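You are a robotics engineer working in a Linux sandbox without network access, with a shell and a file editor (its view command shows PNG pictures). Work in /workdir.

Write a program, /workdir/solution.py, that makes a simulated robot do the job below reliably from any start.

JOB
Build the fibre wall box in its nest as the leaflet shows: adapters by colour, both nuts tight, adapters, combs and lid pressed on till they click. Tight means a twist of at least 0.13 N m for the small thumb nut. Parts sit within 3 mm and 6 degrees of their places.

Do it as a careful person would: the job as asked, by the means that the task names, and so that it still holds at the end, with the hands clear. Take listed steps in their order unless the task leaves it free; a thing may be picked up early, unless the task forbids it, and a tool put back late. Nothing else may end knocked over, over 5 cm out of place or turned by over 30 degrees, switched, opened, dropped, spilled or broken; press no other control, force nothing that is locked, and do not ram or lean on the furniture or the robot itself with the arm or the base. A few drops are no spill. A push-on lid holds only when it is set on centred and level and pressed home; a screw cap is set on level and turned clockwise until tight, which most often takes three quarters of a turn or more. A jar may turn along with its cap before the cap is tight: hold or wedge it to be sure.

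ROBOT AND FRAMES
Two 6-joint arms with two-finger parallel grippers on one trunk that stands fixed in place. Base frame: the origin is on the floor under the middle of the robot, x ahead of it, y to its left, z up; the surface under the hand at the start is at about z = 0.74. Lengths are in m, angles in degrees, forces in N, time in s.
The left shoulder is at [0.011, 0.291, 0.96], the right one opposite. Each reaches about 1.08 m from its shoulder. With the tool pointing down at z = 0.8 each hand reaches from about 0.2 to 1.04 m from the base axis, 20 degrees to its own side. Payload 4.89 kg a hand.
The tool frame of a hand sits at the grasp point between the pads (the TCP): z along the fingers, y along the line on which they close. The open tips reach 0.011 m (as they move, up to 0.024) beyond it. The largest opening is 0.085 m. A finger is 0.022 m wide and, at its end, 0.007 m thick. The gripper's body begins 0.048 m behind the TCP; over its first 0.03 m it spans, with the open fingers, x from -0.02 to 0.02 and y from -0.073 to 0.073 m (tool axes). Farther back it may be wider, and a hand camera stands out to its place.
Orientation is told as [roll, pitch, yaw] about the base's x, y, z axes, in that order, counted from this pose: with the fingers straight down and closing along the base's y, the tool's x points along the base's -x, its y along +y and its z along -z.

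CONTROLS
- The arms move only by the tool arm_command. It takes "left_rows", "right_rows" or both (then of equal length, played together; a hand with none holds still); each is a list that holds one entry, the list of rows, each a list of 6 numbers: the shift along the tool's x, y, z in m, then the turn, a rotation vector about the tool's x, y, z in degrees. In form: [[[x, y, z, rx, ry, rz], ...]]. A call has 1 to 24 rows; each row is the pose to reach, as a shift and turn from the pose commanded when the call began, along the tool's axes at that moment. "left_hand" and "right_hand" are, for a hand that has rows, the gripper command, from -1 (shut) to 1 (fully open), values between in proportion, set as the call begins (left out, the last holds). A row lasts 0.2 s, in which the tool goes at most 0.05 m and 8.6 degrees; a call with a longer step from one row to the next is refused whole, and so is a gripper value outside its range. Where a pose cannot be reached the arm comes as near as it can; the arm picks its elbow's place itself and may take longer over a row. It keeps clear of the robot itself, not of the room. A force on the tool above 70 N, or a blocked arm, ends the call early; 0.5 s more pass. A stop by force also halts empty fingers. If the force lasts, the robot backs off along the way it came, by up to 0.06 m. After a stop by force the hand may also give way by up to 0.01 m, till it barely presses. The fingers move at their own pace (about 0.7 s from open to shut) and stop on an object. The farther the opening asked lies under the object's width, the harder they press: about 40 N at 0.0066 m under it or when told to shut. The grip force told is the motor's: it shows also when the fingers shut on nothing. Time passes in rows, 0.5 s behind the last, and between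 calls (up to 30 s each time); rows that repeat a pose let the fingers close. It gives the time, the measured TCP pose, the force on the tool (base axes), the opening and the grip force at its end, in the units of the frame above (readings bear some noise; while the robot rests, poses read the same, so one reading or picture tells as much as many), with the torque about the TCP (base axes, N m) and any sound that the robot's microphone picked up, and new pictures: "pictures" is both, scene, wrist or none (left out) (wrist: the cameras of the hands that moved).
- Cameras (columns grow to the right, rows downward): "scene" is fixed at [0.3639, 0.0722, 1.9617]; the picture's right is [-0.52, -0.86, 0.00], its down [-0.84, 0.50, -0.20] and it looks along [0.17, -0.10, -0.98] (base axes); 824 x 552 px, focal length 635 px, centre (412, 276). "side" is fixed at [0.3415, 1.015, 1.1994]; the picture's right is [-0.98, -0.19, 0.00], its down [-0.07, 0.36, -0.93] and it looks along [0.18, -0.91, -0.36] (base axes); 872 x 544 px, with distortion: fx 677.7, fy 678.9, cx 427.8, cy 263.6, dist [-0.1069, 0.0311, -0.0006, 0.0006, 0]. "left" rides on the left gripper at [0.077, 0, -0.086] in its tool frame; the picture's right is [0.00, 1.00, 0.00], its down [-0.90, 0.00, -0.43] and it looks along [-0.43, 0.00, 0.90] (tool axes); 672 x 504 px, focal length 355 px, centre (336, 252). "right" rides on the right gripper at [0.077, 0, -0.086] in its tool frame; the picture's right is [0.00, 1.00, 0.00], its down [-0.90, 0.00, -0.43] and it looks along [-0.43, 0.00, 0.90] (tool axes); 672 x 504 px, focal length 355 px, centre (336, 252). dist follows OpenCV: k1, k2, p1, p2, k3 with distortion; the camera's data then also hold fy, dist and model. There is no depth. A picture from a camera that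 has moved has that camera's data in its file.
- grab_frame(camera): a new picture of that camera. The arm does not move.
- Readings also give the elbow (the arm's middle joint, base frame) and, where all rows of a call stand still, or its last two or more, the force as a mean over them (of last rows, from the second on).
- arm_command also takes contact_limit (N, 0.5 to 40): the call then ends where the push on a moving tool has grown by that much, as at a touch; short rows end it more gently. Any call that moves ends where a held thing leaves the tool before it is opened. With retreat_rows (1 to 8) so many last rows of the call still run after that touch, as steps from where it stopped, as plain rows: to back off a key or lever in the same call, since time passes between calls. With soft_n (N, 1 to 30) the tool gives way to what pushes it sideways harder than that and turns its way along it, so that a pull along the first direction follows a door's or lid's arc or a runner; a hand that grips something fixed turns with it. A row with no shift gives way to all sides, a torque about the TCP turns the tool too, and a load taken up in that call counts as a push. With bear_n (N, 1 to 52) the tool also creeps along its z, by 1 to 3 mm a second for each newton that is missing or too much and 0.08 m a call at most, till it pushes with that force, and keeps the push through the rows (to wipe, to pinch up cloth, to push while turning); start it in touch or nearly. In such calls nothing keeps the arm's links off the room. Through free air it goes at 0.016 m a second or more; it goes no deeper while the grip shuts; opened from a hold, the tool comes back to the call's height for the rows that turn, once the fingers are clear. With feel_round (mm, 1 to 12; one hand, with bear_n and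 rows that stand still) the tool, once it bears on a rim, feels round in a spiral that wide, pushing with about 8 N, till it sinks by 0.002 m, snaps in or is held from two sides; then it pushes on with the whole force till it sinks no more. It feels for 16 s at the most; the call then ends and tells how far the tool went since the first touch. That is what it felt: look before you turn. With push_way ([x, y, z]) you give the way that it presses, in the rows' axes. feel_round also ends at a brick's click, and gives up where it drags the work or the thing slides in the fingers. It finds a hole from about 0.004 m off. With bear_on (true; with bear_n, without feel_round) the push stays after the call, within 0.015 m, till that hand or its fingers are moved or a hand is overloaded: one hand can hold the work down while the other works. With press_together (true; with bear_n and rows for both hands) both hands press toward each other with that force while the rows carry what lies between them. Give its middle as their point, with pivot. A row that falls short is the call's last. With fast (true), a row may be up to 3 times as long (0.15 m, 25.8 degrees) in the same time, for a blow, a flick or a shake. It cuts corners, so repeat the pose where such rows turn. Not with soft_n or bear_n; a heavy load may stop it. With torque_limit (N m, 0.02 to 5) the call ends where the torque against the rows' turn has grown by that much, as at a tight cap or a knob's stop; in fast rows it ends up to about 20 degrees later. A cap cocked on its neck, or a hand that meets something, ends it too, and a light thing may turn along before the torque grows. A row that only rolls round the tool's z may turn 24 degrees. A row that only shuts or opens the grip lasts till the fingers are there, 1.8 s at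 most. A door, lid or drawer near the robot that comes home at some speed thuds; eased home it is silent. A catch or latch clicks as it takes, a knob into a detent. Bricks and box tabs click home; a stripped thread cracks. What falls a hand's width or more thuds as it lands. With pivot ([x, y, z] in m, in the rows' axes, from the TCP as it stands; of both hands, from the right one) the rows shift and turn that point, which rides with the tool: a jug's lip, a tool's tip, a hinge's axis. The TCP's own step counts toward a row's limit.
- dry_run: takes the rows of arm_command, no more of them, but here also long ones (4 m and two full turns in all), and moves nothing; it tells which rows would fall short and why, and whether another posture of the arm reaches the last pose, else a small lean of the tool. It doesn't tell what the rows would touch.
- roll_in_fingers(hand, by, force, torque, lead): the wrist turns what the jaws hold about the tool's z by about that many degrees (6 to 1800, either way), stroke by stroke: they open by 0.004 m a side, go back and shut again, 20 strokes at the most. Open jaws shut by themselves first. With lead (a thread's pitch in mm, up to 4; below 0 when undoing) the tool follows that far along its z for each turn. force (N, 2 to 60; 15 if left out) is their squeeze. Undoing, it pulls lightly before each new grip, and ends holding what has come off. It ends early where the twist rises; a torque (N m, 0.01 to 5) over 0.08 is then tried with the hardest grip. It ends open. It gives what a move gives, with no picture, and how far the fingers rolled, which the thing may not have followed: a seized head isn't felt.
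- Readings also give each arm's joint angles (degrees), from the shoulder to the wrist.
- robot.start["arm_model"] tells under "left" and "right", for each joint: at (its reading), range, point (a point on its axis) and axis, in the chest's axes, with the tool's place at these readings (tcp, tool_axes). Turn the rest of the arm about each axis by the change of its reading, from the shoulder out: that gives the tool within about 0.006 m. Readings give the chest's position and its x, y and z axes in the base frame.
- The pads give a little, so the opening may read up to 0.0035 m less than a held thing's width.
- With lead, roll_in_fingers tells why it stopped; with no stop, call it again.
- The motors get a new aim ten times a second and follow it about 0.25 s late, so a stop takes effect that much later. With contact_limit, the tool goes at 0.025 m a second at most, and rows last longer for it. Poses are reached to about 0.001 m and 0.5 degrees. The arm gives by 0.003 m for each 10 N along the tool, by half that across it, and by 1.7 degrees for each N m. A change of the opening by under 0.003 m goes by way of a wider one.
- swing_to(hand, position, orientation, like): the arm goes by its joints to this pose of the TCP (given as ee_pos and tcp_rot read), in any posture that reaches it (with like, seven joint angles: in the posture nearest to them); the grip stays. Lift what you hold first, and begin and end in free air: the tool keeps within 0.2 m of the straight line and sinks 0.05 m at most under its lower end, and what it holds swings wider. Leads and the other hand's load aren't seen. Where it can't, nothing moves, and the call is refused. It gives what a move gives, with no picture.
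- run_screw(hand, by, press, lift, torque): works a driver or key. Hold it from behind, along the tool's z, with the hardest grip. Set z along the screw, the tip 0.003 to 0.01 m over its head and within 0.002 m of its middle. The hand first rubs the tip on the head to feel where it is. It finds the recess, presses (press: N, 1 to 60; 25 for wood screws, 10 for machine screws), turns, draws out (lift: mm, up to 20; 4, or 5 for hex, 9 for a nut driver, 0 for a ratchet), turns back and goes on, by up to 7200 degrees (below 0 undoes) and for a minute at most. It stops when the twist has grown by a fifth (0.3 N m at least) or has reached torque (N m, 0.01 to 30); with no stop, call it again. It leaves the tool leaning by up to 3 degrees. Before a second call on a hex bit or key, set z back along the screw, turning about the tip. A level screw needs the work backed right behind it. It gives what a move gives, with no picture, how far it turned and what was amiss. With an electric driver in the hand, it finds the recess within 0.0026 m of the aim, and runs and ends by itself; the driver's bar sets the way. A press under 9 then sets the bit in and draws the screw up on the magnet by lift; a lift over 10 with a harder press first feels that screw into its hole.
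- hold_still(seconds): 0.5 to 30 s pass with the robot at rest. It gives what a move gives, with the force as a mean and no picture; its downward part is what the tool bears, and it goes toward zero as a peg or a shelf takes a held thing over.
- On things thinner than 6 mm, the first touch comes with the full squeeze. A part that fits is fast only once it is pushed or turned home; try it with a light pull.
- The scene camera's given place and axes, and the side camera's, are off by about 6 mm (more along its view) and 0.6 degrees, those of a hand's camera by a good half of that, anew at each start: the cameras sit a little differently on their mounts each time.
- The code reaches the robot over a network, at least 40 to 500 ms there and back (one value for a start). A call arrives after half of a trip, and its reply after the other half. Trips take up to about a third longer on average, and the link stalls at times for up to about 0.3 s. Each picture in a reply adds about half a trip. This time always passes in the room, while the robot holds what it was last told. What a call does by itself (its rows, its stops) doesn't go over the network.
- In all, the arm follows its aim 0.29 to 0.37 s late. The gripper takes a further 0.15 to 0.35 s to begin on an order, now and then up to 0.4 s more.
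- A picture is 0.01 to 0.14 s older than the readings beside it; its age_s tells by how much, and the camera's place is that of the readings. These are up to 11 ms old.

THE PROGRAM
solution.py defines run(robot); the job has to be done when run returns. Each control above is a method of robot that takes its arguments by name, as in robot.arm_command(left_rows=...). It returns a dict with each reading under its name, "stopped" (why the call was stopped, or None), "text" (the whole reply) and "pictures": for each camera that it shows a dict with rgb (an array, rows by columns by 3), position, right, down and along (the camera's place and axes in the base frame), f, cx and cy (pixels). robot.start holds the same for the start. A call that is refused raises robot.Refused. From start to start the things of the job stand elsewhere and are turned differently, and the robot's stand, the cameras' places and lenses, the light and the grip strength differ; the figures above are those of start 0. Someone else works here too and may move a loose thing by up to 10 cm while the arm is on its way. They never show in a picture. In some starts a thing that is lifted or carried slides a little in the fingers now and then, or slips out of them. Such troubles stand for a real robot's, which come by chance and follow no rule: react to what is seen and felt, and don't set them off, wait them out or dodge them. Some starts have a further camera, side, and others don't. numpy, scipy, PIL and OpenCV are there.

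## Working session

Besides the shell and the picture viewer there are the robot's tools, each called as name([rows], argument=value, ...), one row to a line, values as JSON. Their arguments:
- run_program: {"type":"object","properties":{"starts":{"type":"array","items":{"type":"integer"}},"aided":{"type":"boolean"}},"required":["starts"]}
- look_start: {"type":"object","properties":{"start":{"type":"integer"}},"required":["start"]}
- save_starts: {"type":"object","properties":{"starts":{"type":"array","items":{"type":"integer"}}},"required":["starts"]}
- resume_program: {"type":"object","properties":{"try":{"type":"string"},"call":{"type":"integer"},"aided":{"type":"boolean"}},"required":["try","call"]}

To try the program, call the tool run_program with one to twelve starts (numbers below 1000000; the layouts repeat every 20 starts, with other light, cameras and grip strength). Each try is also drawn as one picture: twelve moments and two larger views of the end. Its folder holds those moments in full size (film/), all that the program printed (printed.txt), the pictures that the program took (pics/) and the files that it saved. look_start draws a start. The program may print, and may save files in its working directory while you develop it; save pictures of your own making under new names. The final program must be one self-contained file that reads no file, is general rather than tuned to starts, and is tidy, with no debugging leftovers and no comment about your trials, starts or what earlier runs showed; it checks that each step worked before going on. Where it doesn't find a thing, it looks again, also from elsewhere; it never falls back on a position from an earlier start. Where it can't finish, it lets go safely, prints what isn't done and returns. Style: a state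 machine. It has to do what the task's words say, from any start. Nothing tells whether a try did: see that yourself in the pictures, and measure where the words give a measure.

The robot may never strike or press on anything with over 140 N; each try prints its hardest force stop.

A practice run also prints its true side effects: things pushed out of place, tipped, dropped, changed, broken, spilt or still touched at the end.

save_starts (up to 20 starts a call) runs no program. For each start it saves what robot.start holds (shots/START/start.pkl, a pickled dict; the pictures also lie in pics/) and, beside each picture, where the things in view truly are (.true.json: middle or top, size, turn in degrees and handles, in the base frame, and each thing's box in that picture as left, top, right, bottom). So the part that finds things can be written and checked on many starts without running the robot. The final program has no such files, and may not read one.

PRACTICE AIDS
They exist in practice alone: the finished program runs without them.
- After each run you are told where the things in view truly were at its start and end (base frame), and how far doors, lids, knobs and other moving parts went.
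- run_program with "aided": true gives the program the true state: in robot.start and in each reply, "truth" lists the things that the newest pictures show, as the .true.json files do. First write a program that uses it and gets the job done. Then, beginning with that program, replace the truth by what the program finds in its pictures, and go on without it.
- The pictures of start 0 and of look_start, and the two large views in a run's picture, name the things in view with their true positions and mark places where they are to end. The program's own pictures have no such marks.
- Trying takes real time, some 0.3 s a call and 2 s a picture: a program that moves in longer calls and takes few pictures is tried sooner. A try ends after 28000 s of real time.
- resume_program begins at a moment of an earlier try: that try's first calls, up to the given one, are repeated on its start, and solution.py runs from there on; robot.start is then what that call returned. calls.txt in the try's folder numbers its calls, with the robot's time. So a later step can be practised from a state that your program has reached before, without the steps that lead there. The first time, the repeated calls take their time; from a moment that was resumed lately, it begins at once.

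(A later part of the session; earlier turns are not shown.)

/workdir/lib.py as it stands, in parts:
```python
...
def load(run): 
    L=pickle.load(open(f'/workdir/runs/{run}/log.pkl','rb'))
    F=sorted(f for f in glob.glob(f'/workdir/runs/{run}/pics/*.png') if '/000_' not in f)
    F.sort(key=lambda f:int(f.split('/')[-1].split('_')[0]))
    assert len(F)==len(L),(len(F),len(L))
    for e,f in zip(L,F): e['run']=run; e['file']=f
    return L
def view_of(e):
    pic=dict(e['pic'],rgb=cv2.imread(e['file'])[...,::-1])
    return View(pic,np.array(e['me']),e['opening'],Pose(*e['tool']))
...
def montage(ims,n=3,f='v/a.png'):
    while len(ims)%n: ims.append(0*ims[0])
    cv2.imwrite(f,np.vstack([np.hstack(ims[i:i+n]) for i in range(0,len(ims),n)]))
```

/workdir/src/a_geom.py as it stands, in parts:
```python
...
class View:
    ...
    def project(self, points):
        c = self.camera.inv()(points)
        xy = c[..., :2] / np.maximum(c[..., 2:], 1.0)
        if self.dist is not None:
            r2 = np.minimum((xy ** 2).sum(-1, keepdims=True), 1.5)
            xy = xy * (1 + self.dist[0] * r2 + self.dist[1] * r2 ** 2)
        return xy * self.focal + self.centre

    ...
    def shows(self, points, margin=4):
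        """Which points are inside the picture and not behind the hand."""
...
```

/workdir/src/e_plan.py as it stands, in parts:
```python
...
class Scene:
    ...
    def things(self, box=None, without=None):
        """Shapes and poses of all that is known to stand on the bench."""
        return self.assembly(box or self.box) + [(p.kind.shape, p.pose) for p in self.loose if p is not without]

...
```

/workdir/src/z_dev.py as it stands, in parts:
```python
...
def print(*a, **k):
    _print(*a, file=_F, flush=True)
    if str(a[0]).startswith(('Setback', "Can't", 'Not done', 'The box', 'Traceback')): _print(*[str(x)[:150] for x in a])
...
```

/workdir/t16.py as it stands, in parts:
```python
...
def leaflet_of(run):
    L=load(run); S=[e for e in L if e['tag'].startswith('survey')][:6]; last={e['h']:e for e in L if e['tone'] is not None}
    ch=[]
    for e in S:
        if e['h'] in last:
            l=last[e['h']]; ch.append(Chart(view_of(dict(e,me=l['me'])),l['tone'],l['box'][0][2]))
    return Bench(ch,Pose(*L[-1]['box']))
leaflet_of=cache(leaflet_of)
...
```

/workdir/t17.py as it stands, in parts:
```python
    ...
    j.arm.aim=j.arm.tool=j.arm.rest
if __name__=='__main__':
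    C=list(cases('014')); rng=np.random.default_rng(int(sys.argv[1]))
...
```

run_program(starts=[60,61,62,63,64,65,66,67], aided=true)

```text
start 60: the program ran to its end; ended at 232 s after 83 calls; force stops 0; side effects: none; picture: runs/015_start60/film.png
truly, at the start (base frame, m): cable grommet middle [0.388, -0.058, 0.747], turned 78.0 degrees; cable grommet middle [0.535, -0.247, 0.747], turned -106.0 degrees; fibre spool middle [0.472, -0.027, 0.747], turned 103.0 degrees; fibre spool middle [0.534, -0.411, 0.747], turned 31.0 degrees; splitter module middle [0.725, -0.373, 0.746], turned 86.0 degrees; cable clamp bar middle [0.451, 0.081, 0.744], turned 140.0 degrees; white splice cassette middle [0.878, -0.335, 0.744], turned -95.0 degrees; cassette cover middle [0.796, -0.051, 0.744], turned -104.0 degrees; blue adapter middle [0.68, -0.187, 0.745], turned -114.0 degrees; blue adapter middle [0.538, -0.173, 0.745], turned 112.0 degrees; green adapter middle [0.531, -0.324, 0.745], turned 179.0 degrees; green adapter middle [0.618, -0.121, 0.745], turned -59.0 degrees; small thumb nut middle [0.644, 0.393, 0.746], turned -126.0 degrees; small thumb nut middle [0.418, 0.411, 0.746], turned 50.0 degrees; splice comb middle [0.443, -0.185, 0.745], turned -41.0 degrees; splice comb middle [0.602, -0.362, 0.745], turned -165.0 degrees
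truly, at the end (base frame, m): cable grommet middle [0.448, 0.003, 0.751], turned -50.0 degrees; cable grommet middle [0.564, 0.086, 0.757], turned -90.0 degrees; fibre spool middle [0.472, -0.027, 0.747], turned 103.0 degrees; fibre spool middle [0.534, -0.411, 0.747], turned 31.0 degrees; splitter module middle [0.725, -0.373, 0.746], turned 86.0 degrees; cable clamp bar middle [0.451, 0.081, 0.744], turned 140.0 degrees; white splice cassette middle [0.878, -0.335, 0.744], turned -95.0 degrees; cassette cover middle [0.796, -0.051, 0.744], turned -104.0 degrees; blue adapter middle [0.68, -0.187, 0.745], turned -114.0 degrees; blue adapter middle [0.538, -0.173, 0.745], turned 112.0 degrees; green adapter middle [0.531, -0.324, 0.745], turned 179.0 degrees; green adapter middle [0.618, -0.121, 0.745], turned -59.0 degrees; small thumb nut middle [0.644, 0.393, 0.746], turned -126.0 degrees; small thumb nut middle [0.418, 0.411, 0.746], turned 50.0 degrees; splice comb middle [0.443, -0.185, 0.745], turned -41.0 degrees; splice comb middle [0.602, -0.362, 0.745], turned -165.0 degrees
Setback in CARRY: forced tip
Can't go on: no way to take hold of the grommet
Not done: grommet 2, blue adapter 1, blue adapter 2, green adapter 1, green adapter 2, clamp bar, thumb nut 1, thumb nut 2, splitter, spool 1, spool 2

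start 61: the program ran to its end; ended at 1758 s after 559 calls; force stops 0; side effects: none; picture: runs/015_start61/film.png
truly, at the start (base frame, m): cable grommet middle [0.418, -0.209, 0.747], turned 82.0 degrees; cable grommet middle [0.527, -0.15, 0.747], turned -166.0 degrees; fibre spool middle [0.55, -0.061, 0.747], turned 38.0 degrees; fibre spool middle [0.759, -0.463, 0.747], turned 122.0 degrees; splitter module middle [0.765, -0.199, 0.746], turned -163.0 degrees; cable clamp bar middle [0.61, 0.348, 0.744], turned -117.0 degrees; white splice cassette middle [0.873, -0.159, 0.744], turned 89.0 degrees; cassette cover middle [0.844, 0.028, 0.744], turned -89.0 degrees; blue adapter middle [0.678, -0.187, 0.745], turned -106.0 degrees; blue adapter middle [0.631, -0.315, 0.745], turned -145.0 degrees; green adapter middle [0.798, -0.286, 0.745], turned -154.0 degrees; green adapter middle [0.619, -0.264, 0.745], turned -102.0 degrees; small thumb nut middle [0.584, 0.206, 0.746], turned -93.0 degrees; small thumb nut middle [0.467, 0.274, 0.746], turned -1.0 degrees; splice comb middle [0.608, -0.203, 0.745], turned 177.0 degrees; splice comb middle [0.666, -0.381, 0.745], turned 50.0 degrees
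truly, at the end (base frame, m): cable grommet middle [0.614, 0.072, 0.757], turned -90.0 degrees; cable grommet middle [0.613, 0.037, 0.757], turned 90.0 degrees; fibre spool middle [0.55, -0.061, 0.747], turned 38.0 degrees; fibre spool middle [0.759, -0.463, 0.747], turned 122.0 degrees; splitter module middle [0.765, -0.199, 0.746], turned -163.0 degrees; cable clamp bar middle [0.61, 0.348, 0.744], turned -117.0 degrees; white splice cassette middle [0.873, -0.159, 0.744], turned 89.0 degrees; cassette cover middle [0.844, 0.028, 0.744], turned -89.0 degrees; blue adapter middle [0.648, -0.016, 0.761], turned -90.0 degrees; blue adapter middle [0.557, 0.016, 0.745], turned 0.0 degrees; green adapter middle [0.798, -0.286, 0.745], turned -154.0 degrees; green adapter middle [0.619, -0.264, 0.745], turned -102.0 degrees; small thumb nut middle [0.584, 0.206, 0.746], turned -93.0 degrees; small thumb nut middle [0.467, 0.274, 0.746], turned -1.0 degrees; splice comb middle [0.608, -0.203, 0.745], turned 177.0 degrees; splice comb middle [0.666, -0.381, 0.745], turned 50.0 degrees
Setback in CARRY: forced drop
Setback in CARRY: forced tip
Setback in PRESS: stopped in row 5 (right hand): the held thing left the tool; the commanded pose is now the measured one
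Setback in PRESS: stopped in row 5 (right hand): the held thing left the tool; the commanded pose is now the measured one
Setback in PRESS: blue adapter 2 does not click
Setback in PRESS: blue adapter 2 does not click
Setback in PRESS: blue adapter 2 does not click
Setback in PRESS: stopped in row 5 (right hand): the held thing left the tool; the commanded pose is now the measured one
Setback in PRESS: stopped in row 5 (right hand): the held thing left the tool; the commanded pose is now the measured one
Setback in PRESS: blue adapter 2 does not click
Can't go on: too many attempts at one step
Not done: blue adapter 2, green adapter 1, green adapter 2, clamp bar, thumb nut 1, thumb nut 2, splitter, spool 1, spool 2, cassette, comb 1, comb 2,

start 62: the program ran to its end; ended at 1461 s after 473 calls; force stops 0; side effects: none; picture: runs/015_start62/film.png
truly, at the start (base frame, m): cable grommet middle [0.631, 0.106, 0.747], turned 109.0 degrees; cable grommet middle [0.925, -0.466, 0.747], turned 19.0 degrees; fibre spool middle [0.805, -0.353, 0.747], turned 1.0 degrees; fibre spool middle [0.701, -0.152, 0.747], turned -77.0 degrees; splitter module middle [0.799, -0.473, 0.746], turned -20.0 degrees; cable clamp bar middle [0.686, 0.268, 0.744], turned -136.0 degrees; white splice cassette middle [1.049, -0.29, 0.744], turned 161.0 degrees; cassette cover middle [0.954, 0.014, 0.744], turned -102.0 degrees; blue adapter middle [0.92, -0.122, 0.745], turned 41.0 degrees; blue adapter middle [0.814, -0.285, 0.745], turned 131.0 degrees; green adapter middle [0.634, -0.209, 0.745], turned 118.0 degrees; green adapter middle [0.865, -0.175, 0.745], turned -96.0 degrees; small thumb nut middle [0.668, 0.377, 0.746], turned -108.0 degrees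; small thumb nut middle [0.581, 0.341, 0.746], turned -130.0 degrees; splice comb middle [0.525, -0.148, 0.745], turned 143.0 degrees; splice comb middle [0.522, -0.251, 0.745], turned -109.0 degrees
truly, at the end (base frame, m): cable grommet middle [0.713, 0.122, 0.757], turned 90.0 degrees; cable grommet middle [0.713, 0.087, 0.757], turned 90.0 degrees; fibre spool middle [0.805, -0.353, 0.747], turned 1.0 degrees; fibre spool middle [0.701, -0.152, 0.747], turned -77.0 degrees; splitter module middle [0.799, -0.473, 0.746], turned -20.0 degrees; cable clamp bar middle [0.747, 0.104, 0.76], turned 91.0 degrees; white splice cassette middle [1.049, -0.29, 0.744], turned 161.0 degrees; cassette cover middle [0.954, 0.014, 0.744], turned -102.0 degrees; blue adapter middle [0.747, 0.009, 0.761], turned 90.0 degrees; blue adapter middle [0.747, 0.033, 0.761], turned -90.0 degrees; green adapter middle [0.747, -0.039, 0.761], turned 89.0 degrees; green adapter middle [0.747, -0.015, 0.761], turned -90.0 degrees; small thumb nut middle [0.747, 0.075, 0.77], turned -124.0 degrees; small thumb nut middle [0.747, 0.133, 0.77], turned -42.0 degrees; splice comb middle [0.525, -0.148, 0.745], turned 143.0 degrees; splice comb middle [0.522, -0.251, 0.745], turned -109.0 degrees
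Setback in CARRY: forced drop
Setback in CARRY: forced drop
Setback in CARRY: forced drop
Setback in CARRY: forced drop
Setback in CARRY: forced drop
Setback in CARRY: forced drop
Can't go on: thumb nut 2 does not come down tight
Not done: thumb nut 2, splitter, spool 1, spool 2, cassette, comb 1, comb 2, cassette cover, lid

start 63: the program ran to its end; ended at 558 s after 181 calls; force stops 0; side effects: none; picture: runs/015_start63/film.png
truly, at the start (base frame, m): cable grommet middle [0.538, 0.129, 0.747], turned -50.0 degrees; cable grommet middle [0.796, -0.456, 0.747], turned 33.0 degrees; fibre spool middle [0.876, -0.375, 0.747], turned 122.0 degrees; fibre spool middle [0.599, 0.133, 0.747], turned -24.0 degrees; splitter module middle [0.549, -0.41, 0.746], turned 77.0 degrees; cable clamp bar middle [0.692, 0.257, 0.744], turned -109.0 degrees; white splice cassette middle [0.939, -0.281, 0.744], turned -174.0 degrees; cassette cover middle [0.904, 0.005, 0.744], turned 108.0 degrees; blue adapter middle [0.786, -0.202, 0.745], turned -157.0 degrees; blue adapter middle [0.723, -0.248, 0.745], turned -107.0 degrees; green adapter middle [0.627, -0.316, 0.745], turned -118.0 degrees; green adapter middle [0.612, -0.122, 0.745], turned 65.0 degrees; small thumb nut middle [0.518, 0.224, 0.746], turned 177.0 degrees; small thumb nut middle [0.468, 0.283, 0.746], turned 102.0 degrees; splice comb middle [0.47, -0.118, 0.745], turned 142.0 degrees; splice comb middle [0.651, -0.368, 0.745], turned 123.0 degrees
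truly, at the end (base frame, m): cable grommet middle [0.663, 0.087, 0.757], turned -90.0 degrees; cable grommet middle [0.759, -0.548, 0.747], turned 42.0 degrees; fibre spool middle [0.876, -0.375, 0.747], turned 122.0 degrees; fibre spool middle [0.599, 0.133, 0.747], turned -24.0 degrees; splitter module middle [0.549, -0.41, 0.746], turned 77.0 degrees; cable clamp bar middle [0.692, 0.257, 0.744], turned -109.0 degrees; white splice cassette middle [0.939, -0.281, 0.744], turned -174.0 degrees; cassette cover middle [0.904, 0.005, 0.744], turned 108.0 degrees; blue adapter middle [0.786, -0.202, 0.745], turned -157.0 degrees; blue adapter middle [0.723, -0.248, 0.745], turned -107.0 degrees; green adapter middle [0.627, -0.316, 0.745], turned -118.0 degrees; green adapter middle [0.612, -0.122, 0.745], turned 65.0 degrees; small thumb nut middle [0.518, 0.224, 0.746], turned 177.0 degrees; small thumb nut middle [0.468, 0.283, 0.746], turned 102.0 degrees; splice comb middle [0.47, -0.118, 0.745], turned 142.0 degrees; splice comb middle [0.651, -0.368, 0.745], turned 123.0 degrees
Setback in CARRY: forced tip
Setback in APPROACH: the grommet is not where it was
Can't go on: no way to take hold of the grommet
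Not done: grommet 2, blue adapter 1, blue adapter 2, green adapter 1, green adapter 2, clamp bar, thumb nut 1, thumb nut 2, splitter, spool 1, spool 2

start 64: the program ran to its end; ended at 410 s after 124 calls; force stops 0; side effects: none; picture: runs/015_start64/film.png
truly, at the start (base frame, m): cable grommet middle [0.631, -0.398, 0.747], turned 154.0 degrees; cable grommet middle [0.768, -0.335, 0.747], turned -23.0 degrees; fibre spool middle [0.877, -0.459, 0.747], turned -124.0 degrees; fibre spool middle [0.677, -0.164, 0.747], turned 12.0 degrees; splitter module middle [0.941, -0.296, 0.746], turned 104.0 degrees; cable clamp bar middle [0.567, 0.005, 0.744], turned -69.0 degrees; white splice cassette middle [0.848, -0.287, 0.744], turned -94.0 degrees; cassette cover middle [0.911, -0.052, 0.744], turned -87.0 degrees; blue adapter middle [0.775, -0.158, 0.745], turned 176.0 degrees; blue adapter middle [0.703, -0.342, 0.745], turned -83.0 degrees; green adapter middle [0.735, -0.429, 0.745], turned -121.0 degrees; green adapter middle [0.78, -0.246, 0.745], turned 140.0 degrees; small thumb nut middle [0.533, 0.199, 0.746], turned 80.0 degrees; small thumb nut middle [0.568, 0.31, 0.746], turned -26.0 degrees; splice comb middle [0.648, -0.246, 0.745], turned 35.0 degrees; splice comb middle [0.654, -0.33, 0.745], turned -167.0 degrees
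truly, at the end (base frame, m): cable grommet middle [0.663, 0.036, 0.757], turned -90.0 degrees; cable grommet middle [0.67, 0.074, 0.761], turned -37.0 degrees; fibre spool middle [0.877, -0.459, 0.747], turned -124.0 degrees; fibre spool middle [0.677, -0.164, 0.747], turned 12.0 degrees; splitter module middle [0.941, -0.296, 0.746], turned 104.0 degrees; cable clamp bar middle [0.567, 0.005, 0.744], turned -69.0 degrees; white splice cassette middle [0.848, -0.287, 0.744], turned -94.0 degrees; cassette cover middle [0.911, -0.052, 0.744], turned -87.0 degrees; blue adapter middle [0.775, -0.158, 0.745], turned 176.0 degrees; blue adapter middle [0.703, -0.342, 0.745], turned -83.0 degrees; green adapter middle [0.735, -0.429, 0.745], turned -121.0 degrees; green adapter middle [0.78, -0.246, 0.745], turned 140.0 degrees; small thumb nut middle [0.533, 0.199, 0.746], turned 80.0 degrees; small thumb nut middle [0.568, 0.31, 0.746], turned -26.0 degrees; splice comb middle [0.648, -0.246, 0.745], turned 35.0 degrees; splice comb middle [0.654, -0.33, 0.745], turned -167.0 degrees
Setback in CARRY: forced drop
Can't go on: no way to take hold of the grommet
Not done: grommet 2, blue adapter 1, blue adapter 2, green adapter 1, green adapter 2, clamp bar, thumb nut 1, thumb nut 2, splitter, spool 1, spool 2

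start 65: the program ran to its end; ended at 1720 s after 601 calls; force stops 0; side effects: none; picture: runs/015_start65/film.png
truly, at the start (base frame, m): cable grommet middle [0.737, -0.174, 0.747], turned -38.0 degrees; cable grommet middle [0.965, -0.444, 0.747], turned -43.0 degrees; fibre spool middle [0.779, -0.42, 0.747], turned 138.0 degrees; fibre spool middle [0.938, -0.083, 0.747], turned -164.0 degrees; splitter module middle [0.676, -0.425, 0.746], turned -62.0 degrees; cable clamp bar middle [0.675, 0.39, 0.744], turned 112.0 degrees; white splice cassette middle [0.936, -0.303, 0.744], turned 49.0 degrees; cassette cover middle [0.96, 0.049, 0.744], turned -66.0 degrees; blue adapter middle [0.807, -0.188, 0.745], turned -145.0 degrees; blue adapter middle [0.748, -0.298, 0.745], turned -83.0 degrees; green adapter middle [0.63, -0.29, 0.745], turned -175.0 degrees; green adapter middle [0.866, -0.163, 0.745], turned -58.0 degrees; small thumb nut middle [0.508, 0.215, 0.746], turned 134.0 degrees; small thumb nut middle [0.658, 0.249, 0.746], turned 121.0 degrees; splice comb middle [0.651, -0.236, 0.745], turned -151.0 degrees; splice comb middle [0.617, -0.36, 0.745], turned 3.0 degrees
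truly, at the end (base frame, m): cable grommet middle [0.714, 0.037, 0.757], turned 90.0 degrees; cable grommet middle [0.714, 0.072, 0.757], turned -90.0 degrees; fibre spool middle [0.779, -0.42, 0.747], turned 138.0 degrees; fibre spool middle [0.938, -0.083, 0.747], turned -164.0 degrees; splitter module middle [0.676, -0.425, 0.746], turned -62.0 degrees; cable clamp bar middle [0.675, 0.39, 0.744], turned 112.0 degrees; white splice cassette middle [0.936, -0.303, 0.744], turned 49.0 degrees; cassette cover middle [0.96, 0.049, 0.744], turned -66.0 degrees; blue adapter middle [0.747, -0.017, 0.761], turned -90.0 degrees; blue adapter middle [0.747, -0.041, 0.761], turned -90.0 degrees; green adapter middle [0.747, -0.065, 0.761], turned -90.0 degrees; green adapter middle [0.747, -0.088, 0.761], turned 90.0 degrees; small thumb nut middle [0.508, 0.215, 0.746], turned 134.0 degrees; small thumb nut middle [0.658, 0.249, 0.746], turned 121.0 degrees; splice comb middle [0.651, -0.236, 0.745], turned -151.0 degrees; splice comb middle [0.617, -0.36, 0.745], turned 3.0 degrees
Setback in CARRY: forced drop
Setback in APPROACH: the blue adapter is not where it was
Setback in CARRY: forced tip
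Setback in PRESS: green adapter 2 does not click
Setback in PRESS: green adapter 2 does not click
Setback in PRESS: stopped in row 5 (right hand): the held thing left the tool; the commanded pose is now the measured one
Setback in PRESS: stopped in row 5 (right hand): the held thing left the tool; the commanded pose is now the measured one
Setback in PRESS: green adapter 2 does not click
Setback in PRESS: green adapter 2 does not click
Setback in PRESS: green adapter 2 does not click
Setback in PRESS: stopped in row 4 (right hand): the held thing left the tool; the commanded pose is now the measured one
Can't go on: too many attempts at one step
Not done: green adapter 2, clamp bar, thumb nut 1, thumb nut 2, splitter, spool 1, spool 2, cassette, comb 1, comb 2, cassette cover, lid

start 66: the program ran to its end; ended at 1820 s after 619 calls; force stops 0; side effects: none; picture: runs/015_start66/film.png
truly, at the start (base frame, m): cable grommet middle [0.626, 0.043, 0.747], turned 99.0 degrees; cable grommet middle [0.618, -0.416, 0.747], turned -64.0 degrees; fibre spool middle [0.619, -0.057, 0.747], turned 13.0 degrees; fibre spool middle [0.661, -0.271, 0.747], turned 176.0 degrees; splitter module middle [0.53, -0.055, 0.746], turned -71.0 degrees; cable clamp bar middle [0.639, 0.504, 0.744], turned 9.0 degrees; white splice cassette middle [0.867, -0.251, 0.744], turned -104.0 degrees; cassette cover middle [0.894, -0.016, 0.744], turned -88.0 degrees; blue adapter middle [0.781, -0.161, 0.745], turned -155.0 degrees; blue adapter middle [0.628, -0.211, 0.745], turned -149.0 degrees; green adapter middle [0.764, -0.321, 0.745], turned 18.0 degrees; green adapter middle [0.571, -0.138, 0.745], turned -104.0 degrees; small thumb nut middle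 [0.552, 0.342, 0.746], turned -74.0 degrees; small thumb nut middle [0.475, 0.427, 0.746], turned 27.0 degrees; splice comb middle [0.574, -0.196, 0.745], turned 68.0 degrees; splice comb middle [0.578, -0.289, 0.745], turned 132.0 degrees
truly, at the end (base frame, m): cable grommet middle [0.663, 0.087, 0.757], turned 90.0 degrees; cable grommet middle [0.663, 0.121, 0.757], turned 90.0 degrees; fibre spool middle [0.619, -0.057, 0.747], turned 13.0 degrees; fibre spool middle [0.661, -0.271, 0.747], turned 176.0 degrees; splitter module middle [0.53, -0.055, 0.746], turned -71.0 degrees; cable clamp bar middle [0.639, 0.504, 0.744], turned 9.0 degrees; white splice cassette middle [0.867, -0.251, 0.744], turned -104.0 degrees; cassette cover middle [0.894, -0.016, 0.744], turned -88.0 degrees; blue adapter middle [0.697, 0.033, 0.761], turned -90.0 degrees; blue adapter middle [0.697, 0.009, 0.761], turned -90.0 degrees; green adapter middle [0.697, -0.015, 0.763], turned 90.0 degrees; green adapter middle [0.677, -0.012, 0.755], turned -13.0 degrees; small thumb nut middle [0.552, 0.342, 0.746], turned -74.0 degrees; small thumb nut middle [0.475, 0.427, 0.746], turned 27.0 degrees; splice comb middle [0.574, -0.196, 0.745], turned 68.0 degrees; splice comb middle [0.578, -0.289, 0.745], turned 132.0 degrees
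Setback in CARRY: forced drop
Setback in CARRY: forced drop
Setback in PRESS: green adapter 1 does not click
Setback in PRESS: green adapter 1 does not click
Setback in PRESS: green adapter 1 does not click
Setback in PRESS: green adapter 1 does not click
Setback in PRESS: green adapter 1 does not click
Setback in PRESS: green adapter 1 does not click
Setback in PRESS: green adapter 1 does not click
Setback in PRESS: green adapter 1 does not click
Setback in PRESS: green adapter 1 does not click
Can't go on: too many attempts at one step
Not done: green adapter 1, green adapter 2, clamp bar, thumb nut 1, thumb nut 2, splitter, spool 1, spool 2, cassette, comb 1, comb 2, cassette cover,

start 67: the program ran to its end; ended at 2463 s after 730 calls; force stops 0; side effects: none; picture: runs/015_start67/film.png
truly, at the start (base frame, m): cable grommet middle [0.563, 0.006, 0.747], turned -107.0 degrees; cable grommet middle [0.641, -0.255, 0.747], turned -101.0 degrees; fibre spool middle [0.608, -0.145, 0.747], turned -133.0 degrees; fibre spool middle [0.817, -0.454, 0.747], turned 163.0 degrees; splitter module middle [0.713, -0.361, 0.746], turned -6.0 degrees; cable clamp bar middle [0.798, 0.154, 0.744], turned -141.0 degrees; white splice cassette middle [0.978, -0.327, 0.744], turned -9.0 degrees; cassette cover middle [0.895, -0.138, 0.744], turned -80.0 degrees; blue adapter middle [0.772, -0.175, 0.745], turned 155.0 degrees; blue adapter middle [0.73, -0.31, 0.745], turned -103.0 degrees; green adapter middle [0.679, -0.457, 0.745], turned -80.0 degrees; green adapter middle [0.704, -0.144, 0.745], turned -89.0 degrees; small thumb nut middle [0.676, 0.197, 0.746], turned 34.0 degrees; small thumb nut middle [0.612, 0.277, 0.746], turned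 37.0 degrees; splice comb middle [0.533, -0.179, 0.745], turned 154.0 degrees; splice comb middle [0.564, -0.251, 0.745], turned -31.0 degrees
truly, at the end (base frame, m): 
Setback in CARRY: forced drop
Setback in CARRY: forced tip
Setback in CARRY: forced drop
Setback in APPROACH: what looked like the blue adapter does not fit its shape
Setback in CARRY: forced tip
Setback in PRESS: green adapter 2 does not click
Setback in PRESS: stopped in row 5 (right hand): the held thing left the tool; the commanded pose is now the measured one
Setback in PRESS: green adapter 2 does not click
Setback in PRESS: green adapter 2 does not click
Setback in PRESS: green adapter 2 does not click
Setback in PRESS: green adapter 2 does not click
Setback in PRESS: green adapter 2 does not click
Setback in PRESS: green adapter 2 does not click
Can't go on: too many attempts at one step
Not done: green adapter 2, clamp bar, thumb nut 1, thumb nut 2, splitter, spool 1, spool 2, cassette, comb 1, comb 2, cassette cover, lid
```

```bash
cd /workdir; for s in 60 63 64; do echo "== $s"; grep -v "^   #" runs/015_start$s/dev.txt | sed -n '/FORCED/,$p' | cut -c1-190 | head -32; done
```

```text
== 60
FORCED tip grommet 1
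Setback in CARRY: forced tip
RECOVER grommet 1
APPROACH grommet 1
SEARCH grommet 1
     hunt fit [447.9   3.8 749.7] up 0.00 yaw -98 s0.88 m0.85
     hunt fit [447.7   3.8 751.1] up 0.00 yaw -97 s0.95 m0.85
HUNT grommet (np.True_, 90) [388.  -58.2 767.2 446.6  -8.  802.5]
APPROACH grommet 1
  plan right [ 535.3 -246.6  740.2] 74.3 0.4 True  grip [ 0.   0.  27.2] 0 0 lay 0 w 12.950000000000001 26.950000000000003 tool tilt 0
GRASP grommet 1
  held [-0.4 -0.  26.1] 0.0 0.0
CARRY grommet 1
     slid False
INSERT grommet 1
RELEASE grommet 1
CHECK grommet 1
     fit check d[ 1.  -1.1  0. ] a0.4 s0.80
APPROACH grommet 2
Can't go on: no way to take hold of the grommet
LEAVE grommet 2
Not done: grommet 2, blue adapter 1, blue adapter 2, green adapter 1, green adapter 2, clamp bar, thumb nut 1, thumb nut 2, splitter, spool 1, spool 2, cassette, comb 1, comb 2, cassette cov
cpu 40.977884543
== 63
FORCED tip grommet 1
Setback in CARRY: forced tip
RECOVER grommet 1
APPROACH grommet 1
SEARCH grommet 1
     hunt fit [603.   77.9 745.4] up 0.00 yaw -48 s0.88 m0.93
     hunt fit [602.9  78.  746.3] up 0.01 yaw -98 s0.90 m0.93
HUNT grommet (np.True_, 90) [537.6 127.5 765.5 655.5  87.7 801.3]
APPROACH grommet 1
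SEARCH grommet 1
APPROACH grommet 1
Setback in APPROACH: the grommet is not where it was
RECOVER grommet 1
APPROACH grommet 1
  plan right [609.6  84.6 745.4] -48.1 32.2 False astray grip [ 0.  21.3 20.5] 90 60 lay 60 w 22.0 36.0 tool tilt 30
GRASP grommet 1
  held [-7.1  0.  28.7] 60.0 90.0
SET_ASIDE grommet 1
APPROACH grommet 1
SEARCH grommet 1
     hunt fit [604.3  65.  746.6] up 1.00 yaw 41 s0.93 m0.92
     hunt fit [604.3  65.  746.9] up 1.00 yaw 41 s0.93 m0.92
HUNT grommet (np.False_, 0) [606.6  64.5 741.2 606.6  64.5 741.2]
APPROACH grommet 1
SEARCH grommet 1
APPROACH grommet 1
  plan left [604.5  64.9 739.6] 41.0 0.4 True  grip [ 0.   0.  27.2] 0 0 lay 0 w 12.950000000000001 26.950000000000003 tool tilt 0
GRASP grommet 1
  held [ 0.4  0.  26.5] 0.0 0.0
CARRY grommet 1
     slid False
INSERT grommet 1
== 64
FORCED drop grommet 2
Setback in CARRY: forced drop
RECOVER grommet 2
APPROACH grommet 2
SEARCH grommet 2
     hunt fit [669.5  74.3 759.9] up 0.00 yaw -142 s0.76 m0.30
     hunt fit [669.6  74.  760.7] up 0.00 yaw 39 s0.87 m0.32
HUNT grommet None [ 715.3 -132.4  784.6  663.4   69.8  801.9]
APPROACH grommet 2
SEARCH grommet 2
APPROACH grommet 2
SEARCH grommet 2
     hunt fit [ 690.  -122.7  751.4] up 0.00 yaw -180 s0.36 m0.06
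     hunt fit [ 766.8 -121.5  760. ] up 0.76 yaw -0 s0.39 m0.16
HUNT grommet None [ 767.2 -334.7  767.3  715.3 -132.4  784.6]
APPROACH grommet 2
SEARCH grommet 2
APPROACH grommet 2
SEARCH grommet 2
     hunt fit [669.6  74.6 759.9] up 0.00 yaw 40 s0.80 m0.41
     hunt fit [669.7  74.3 760.5] up 0.00 yaw -140 s0.85 m0.42
HUNT grommet (np.True_, 90) [ 746.5 -154.3  740.   747.1  145.7  740. ]
APPROACH grommet 2
Can't go on: no way to take hold of the grommet
LEAVE grommet 2
Not done: grommet 2, blue adapter 1, blue adapter 2, green adapter 1, green adapter 2, clamp bar, thumb nut 1, thumb nut 2, splitter, spool 1, spool 2, cassette, comb 1, comb 2, cassette cov
cpu 112.155544867
```

```bash
cd /workdir && for s in 61 66; do echo "== $s"; grep -v "^   #" runs/015_start$s/dev.txt | sed -n '/FORCED/,$p' | grep -v "^APPROACH\|^RECOVER\|slid F\|held" | cut -c1-170 | head -62; done
```

```text
== 61
FORCED drop grommet 2
Setback in CARRY: forced drop
SEARCH grommet 2
     hunt fit [610.6  73.9 761. ] up 0.00 yaw -98 s0.47 m0.22
     hunt fit [610.4  73.  765. ] up 0.89 yaw -97 s0.83 m0.34
HUNT grommet (np.True_, 27) [516.  -68.9 784.4 613.9  70.7 801.7]
  plan left [611.   69.2 758.8] -97.9 12.6 False astray grip [ 0.   0.  27.2] 180 0 lay 0 w 12.950000000000001 26.950000000000003 tool tilt 27
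GRASP grommet 2
SET_ASIDE grommet 2
SEARCH grommet 2
     hunt fit [555.3  74.1 746.6] up 1.00 yaw 83 s0.96 m0.86
     hunt fit [555.3  74.  747. ] up 1.00 yaw 83 s0.95 m0.88
HUNT grommet (np.False_, 0) [556.1  75.3 739.6 556.1  75.3 739.6]
  plan left [555.   74.2 739.6] 83.0 0.6 True  grip [ 0.   0.  27.2] 0 0 lay 0 w 12.950000000000001 26.950000000000003 tool tilt 0
GRASP grommet 2
CARRY grommet 2
INSERT grommet 2
RELEASE grommet 2
CHECK grommet 2
     fit check d[-0.6  0.1  0. ] a0.1 s0.89
  plan left [ 677.6 -186.8  739.6] 73.8 0.4 True  grip [ 0.   0.  25.2] 180 0 lay 0 w 27.4 41.4 tool tilt 0
GRASP blue adapter 1
CARRY blue adapter 1
INSERT blue adapter 1
RELEASE blue adapter 1
CHECK blue adapter 1
     fit check d[-0.3  0.5  0. ] a0.7 s0.98
  plan right [ 631.4 -314.6  739.9] 35.1 0.2 True  grip [ 0.   0.  25.2] 0 0 lay 0 w 27.4 41.4 tool tilt 0
GRASP blue adapter 2
FORCED tip blue adapter 2
Setback in CARRY: forced tip
SEARCH blue adapter 2
     hunt fit [ 575.1 -324.7  744.3] up 1.00 yaw -151 s0.87 m0.81
     hunt fit [ 575.1 -324.8  744.3] up 1.00 yaw 29 s0.87 m0.82
HUNT blue adapter (np.False_, 0) [ 631.1 -314.7  765.2  633.  -280.3  801.6]
  plan right [ 575.  -324.4  739.9] 29.2 0.2 True  grip [ 0.   0.  25.2] 0 0 lay 0 w 27.4 41.4 tool tilt 0
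GRASP blue adapter 2
CARRY blue adapter 2
INSERT blue adapter 2
RELEASE blue adapter 2
PRESS blue adapter 2
SEARCH blue adapter 2
     hunt fit [ 490.2 -199.2  751.9] up 0.00 yaw -72 s0.08 m-0.12
     hunt fit [ 492.1 -198.8  755.9] up 0.26 yaw 169 s0.12 m-0.13
HUNT blue adapter None [ 575.  -324.4  739.9  575.  -324.4  739.9]
SEARCH blue adapter 2
SEARCH blue adapter 2
     hunt fit [647.2 -39.9 769.3] up 1.00 yaw 90 s0.41 m0.29
     hunt fit [647.1 -40.4 760.4] up 1.00 yaw 90 s0.85 m0.46
HUNT blue adapter (np.True_, 1) [ 696.9 -154.3  739.6  695.9  145.7  739.6]
  plan right [646.9 -40.1 755.7] 90.1 12.4 False astray grip [ 0.   0.  25.2] 0 0 lay 0 w 27.4 41.4 tool tilt 1
GRASP blue adapter 2
SET_ASIDE blue adapter 2
SEARCH blue adapter 2
     hunt fit [556.4  15.3 744.3] up 1.00 yaw -0 s0.86 m0.83
     hunt fit [556.4  15.3 744.1] up 1.00 yaw -0 s0.87 m0.83
HUNT blue adapter (np.False_, 0) [556.3  15.3 739.6 556.3  15.3 739.6]
  plan right [556.2  15.6 739.9] -0.2 0.2 True  grip [ 0.   0.  25.2] 0 0 lay 0 w 27.4 41.4 tool tilt 0
GRASP blue adapter 2
CARRY blue adapter 2
INSERT blue adapter 2
RELEASE blue adapter 2
== 66
FORCED drop grommet 1
Setback in CARRY: forced drop
SEARCH grommet 1
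     hunt fit [628.   61.3 746.6] up 1.00 yaw 92 s0.98 m0.88
     hunt fit [628.   61.3 746.6] up 1.00 yaw 92 s0.98 m0.88
HUNT grommet (np.False_, 0) [603.8  44.5 767.5 663.9  87.7 802.9]
  plan left [627.9  61.3 739.6] 92.5 17.4 False  grip [ 0.  0. 27.] -90 0 lay 0 w 22.0 36.0 tool tilt 0
GRASP grommet 1
SET_ASIDE grommet 1
  plan left [607.3  64.3 739.6] 92.2 0.4 True  grip [ 0.   0.  27.2] 180 0 lay 0 w 12.950000000000001 26.950000000000003 tool tilt 0
GRASP grommet 1
CARRY grommet 1
INSERT grommet 1
RELEASE grommet 1
CHECK grommet 1
     fit check d[-0.6 -0.4  0. ] a0.1 s0.86
  plan right [ 617.9 -415.8  740. ] 116.0 17.6 False  grip [ 3.  -0.  29.2] 180 15 lay 15 w 12.950000000000001 26.950000000000003 tool tilt 15
GRASP grommet 2
SET_ASIDE grommet 2
  plan right [ 527.6 -294.7  740. ] 115.9 0.4 True  grip [ 0.   0.  27.2] 180 0 lay 0 w 12.950000000000001 26.950000000000003 tool tilt 0
GRASP grommet 2
CARRY grommet 2
INSERT grommet 2
RELEASE grommet 2
CHECK grommet 2
     fit check d[0.1 1.  0. ] a0.1 s0.77
  plan right [ 781.1 -160.2  740. ] 25.0 0.1 True  grip [ 0.   0.  25.2] 0 0 lay 0 w 27.4 41.4 tool tilt 0
GRASP blue adapter 1
CARRY blue adapter 1
INSERT blue adapter 1
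RELEASE blue adapter 1
CHECK blue adapter 1
     fit check d[-0.2  0.1  0. ] a0.0 s0.94
  plan right [ 628.2 -210.   740. ] 31.6 0.2 True  grip [ 0.   0.  25.2] 0 0 lay 0 w 27.4 41.4 tool tilt 0
GRASP blue adapter 2
CARRY blue adapter 2
INSERT blue adapter 2
RELEASE blue adapter 2
CHECK blue adapter 2
     fit check d[-0.3 -0.   0. ] a0.1 s1.00
  plan right [ 570.6 -137.8  740. ] 76.6 0.4 True  grip [ 0.   0.  25.2] 0 0 lay 0 w 27.4 41.4 tool tilt 0
GRASP green adapter 1
FORCED drop green adapter 1
Setback in CARRY: forced drop
SEARCH green adapter 1
     hunt fit [675.1 -16.3 760. ] up 1.00 yaw -7 s0.57 m0.61
     hunt fit [676.8 -15.8 757.8] up 0.97 yaw 172 s0.91 m0.71
HUNT green adapter (np.True_, 15) [ 570.2 -138.   764.4  697.5  -17.8  800.4]
  plan right [ 764.4 -321.3  740. ] 18.9 0.1 True  grip [ 0.   0.  25.2] 0 0 lay 0 w 27.4 41.4 tool tilt 0
GRASP green adapter 1
CARRY green adapter 1
INSERT green adapter 1
RELEASE green adapter 1
PRESS green adapter 1
Setback in PRESS: green adapter 1 does not click
SEARCH green adapter 1
     hunt fit [697.5 -16.6 769.2] up 1.00 yaw -91 s0.57 m0.42
     hunt fit [697.2 -14.9 763.3] up 1.00 yaw -89 s0.94 m0.48
HUNT green adapter (np.True_, 5) [697.2 -14.7 789.5 697.2 -14.7 789.5]
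  plan right [696.8 -15.  758.7] -89.6 27.4 False astray grip [ 0.   0.  30.2] 180 0 lay 0 w 27.4 41.4 tool tilt 5
GRASP green adapter 1
SET_ASIDE green adapter 1
```

```bash
cd /workdir && cat > t18.py <<'E'
from t17 import *
def last_hunt(run,idx=-1):
    L=load(run); H=[i for i,e in enumerate(L) if 'kind' in e]; G=[list(g) for _,g in itertools.groupby(H,key=lambda i:(L[i]['kind'],str(L[i]['trail']),i-H.index(i)))]
    return L,[[L[i] for i in g] for g in G]
def crop(e,p,k=3,n=400):
    v=view_of(e); uv=v.project(np.array(p,float)); im=cv2.resize(v.rgb,None,fx=k,fy=k,interpolation=cv2.INTER_CUBIC)
    im=(255*np.clip(im/220.,0,1)**.7).astype(np.uint8)[...,::-1].copy()
    return cv2.getRectSubPix(im,(n,n),(float(uv[0]*k),float(uv[1]*k)))
if __name__=='__main__':
    ims=[]
    for run,i,p in (('015_start60',0,(448,3,751)),('015_start64',0,(670,74,761))):
        L,G=last_hunt(run); ims+=[crop(e,p) for e in G[i]]
        print([t for e in G[i] for t in things(e) if 'grommet' in t['name']][:2])
    L=load('015_start63'); print(leaflet_of('015_start63').wall_y)
    ims+=[crop(e,(759,-548,747),1) for e in L[-12:] if view_of(e).shows(np.array([[759,-548,747.]]))[0]][:4]
    montage(ims,4)
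E
python3 t18.py; for s in 62; do echo "== $s"; grep -v "^   #" runs/015_start$s/dev.txt | sed -n '/FORCED drop thumb/,$p' | grep -v "^APPROACH\|^RECOVER\|slid F\|held" | cut -c1-170 | head -62; done
```

```text
[{'name': 'cable grommet', 'centre': [0.448, 0.003, 0.751], 'size': [0.022, 0.013, 0.014], 'yaw': -50.0, 'tilt': 90, 'foot_top_z': [0.74, 0.762]}, {'name': 'cable grommet', 'centre': [0.535, -0.247, 0.747], 'size': [0.022, 0.013, 0.014], 'yaw': -106.0, 'tilt': 0, 'foot_top_z': [0.74, 0.754]}]
[{'name': 'cable grommet', 'centre': [0.663, 0.036, 0.757], 'size': [0.022, 0.013, 0.014], 'yaw': -90.0, 'tilt': 0, 'foot_top_z': [0.75, 0.764]}, {'name': 'cable grommet', 'centre': [0.67, 0.074, 0.761], 'size': [0.022, 0.013, 0.014], 'yaw': -37.0, 'tilt': 90, 'foot_top_z': [0.75, 0.772]}]
-576.0
== 62
FORCED drop thumb nut 1
Setback in CARRY: forced drop
SEARCH thumb nut 1
     hunt fit [663.  161.8 747.8] up 0.00 yaw 167 s0.82 m0.83
     hunt fit [662.9 161.8 749.2] up 0.04 yaw -13 s0.85 m0.84
HUNT thumb nut (np.True_, 90) [664.4 208.7 789.4 746.   75.4 811.5]
  plan left [669.2 377.3 740. ] -0.0 0.1 True  grip [ 0.   0.  27.7] 0 0 lay 0 w 17.5 31.5 tool tilt 0
GRASP thumb nut 1
CARRY thumb nut 1
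INSERT thumb nut 1
SCREW thumb nut 1
thumb nut 1: tightened to 0.18 N m after 6.0 turns
RELEASE thumb nut 1
CHECK thumb nut 1
     fit check d[ 0.7 -0.7  0. ] a0.0 s0.77
  plan left [659.  162.7 747.8] 167.0 31.8 False astray grip [19.2  0.  -8.6] -180 60 lay 60 w 17.5 31.5 tool tilt 30
GRASP thumb nut 2
SET_ASIDE thumb nut 2
SEARCH thumb nut 2
     hunt fit [658.8 166.3 746. ] up 1.00 yaw 71 s0.90 m1.01
     hunt fit [658.7 166.3 745.8] up 1.00 yaw -159 s0.90 m1.01
HUNT thumb nut (np.False_, 0) [657.4 165.1 740.  657.4 165.1 740. ]
  plan left [658.4 166.4 740. ] -0.0 0.1 True  grip [ 0.   0.  27.7] 0 0 lay 0 w 17.5 31.5 tool tilt 0
GRASP thumb nut 2
CARRY thumb nut 2
INSERT thumb nut 2
SCREW thumb nut 2
Can't go on: thumb nut 2 does not come down tight
LEAVE thumb nut 2
Not done: thumb nut 2, splitter, spool 1, spool 2, cassette, comb 1, comb 2, cassette cover, lid
cpu 255.383603801
```

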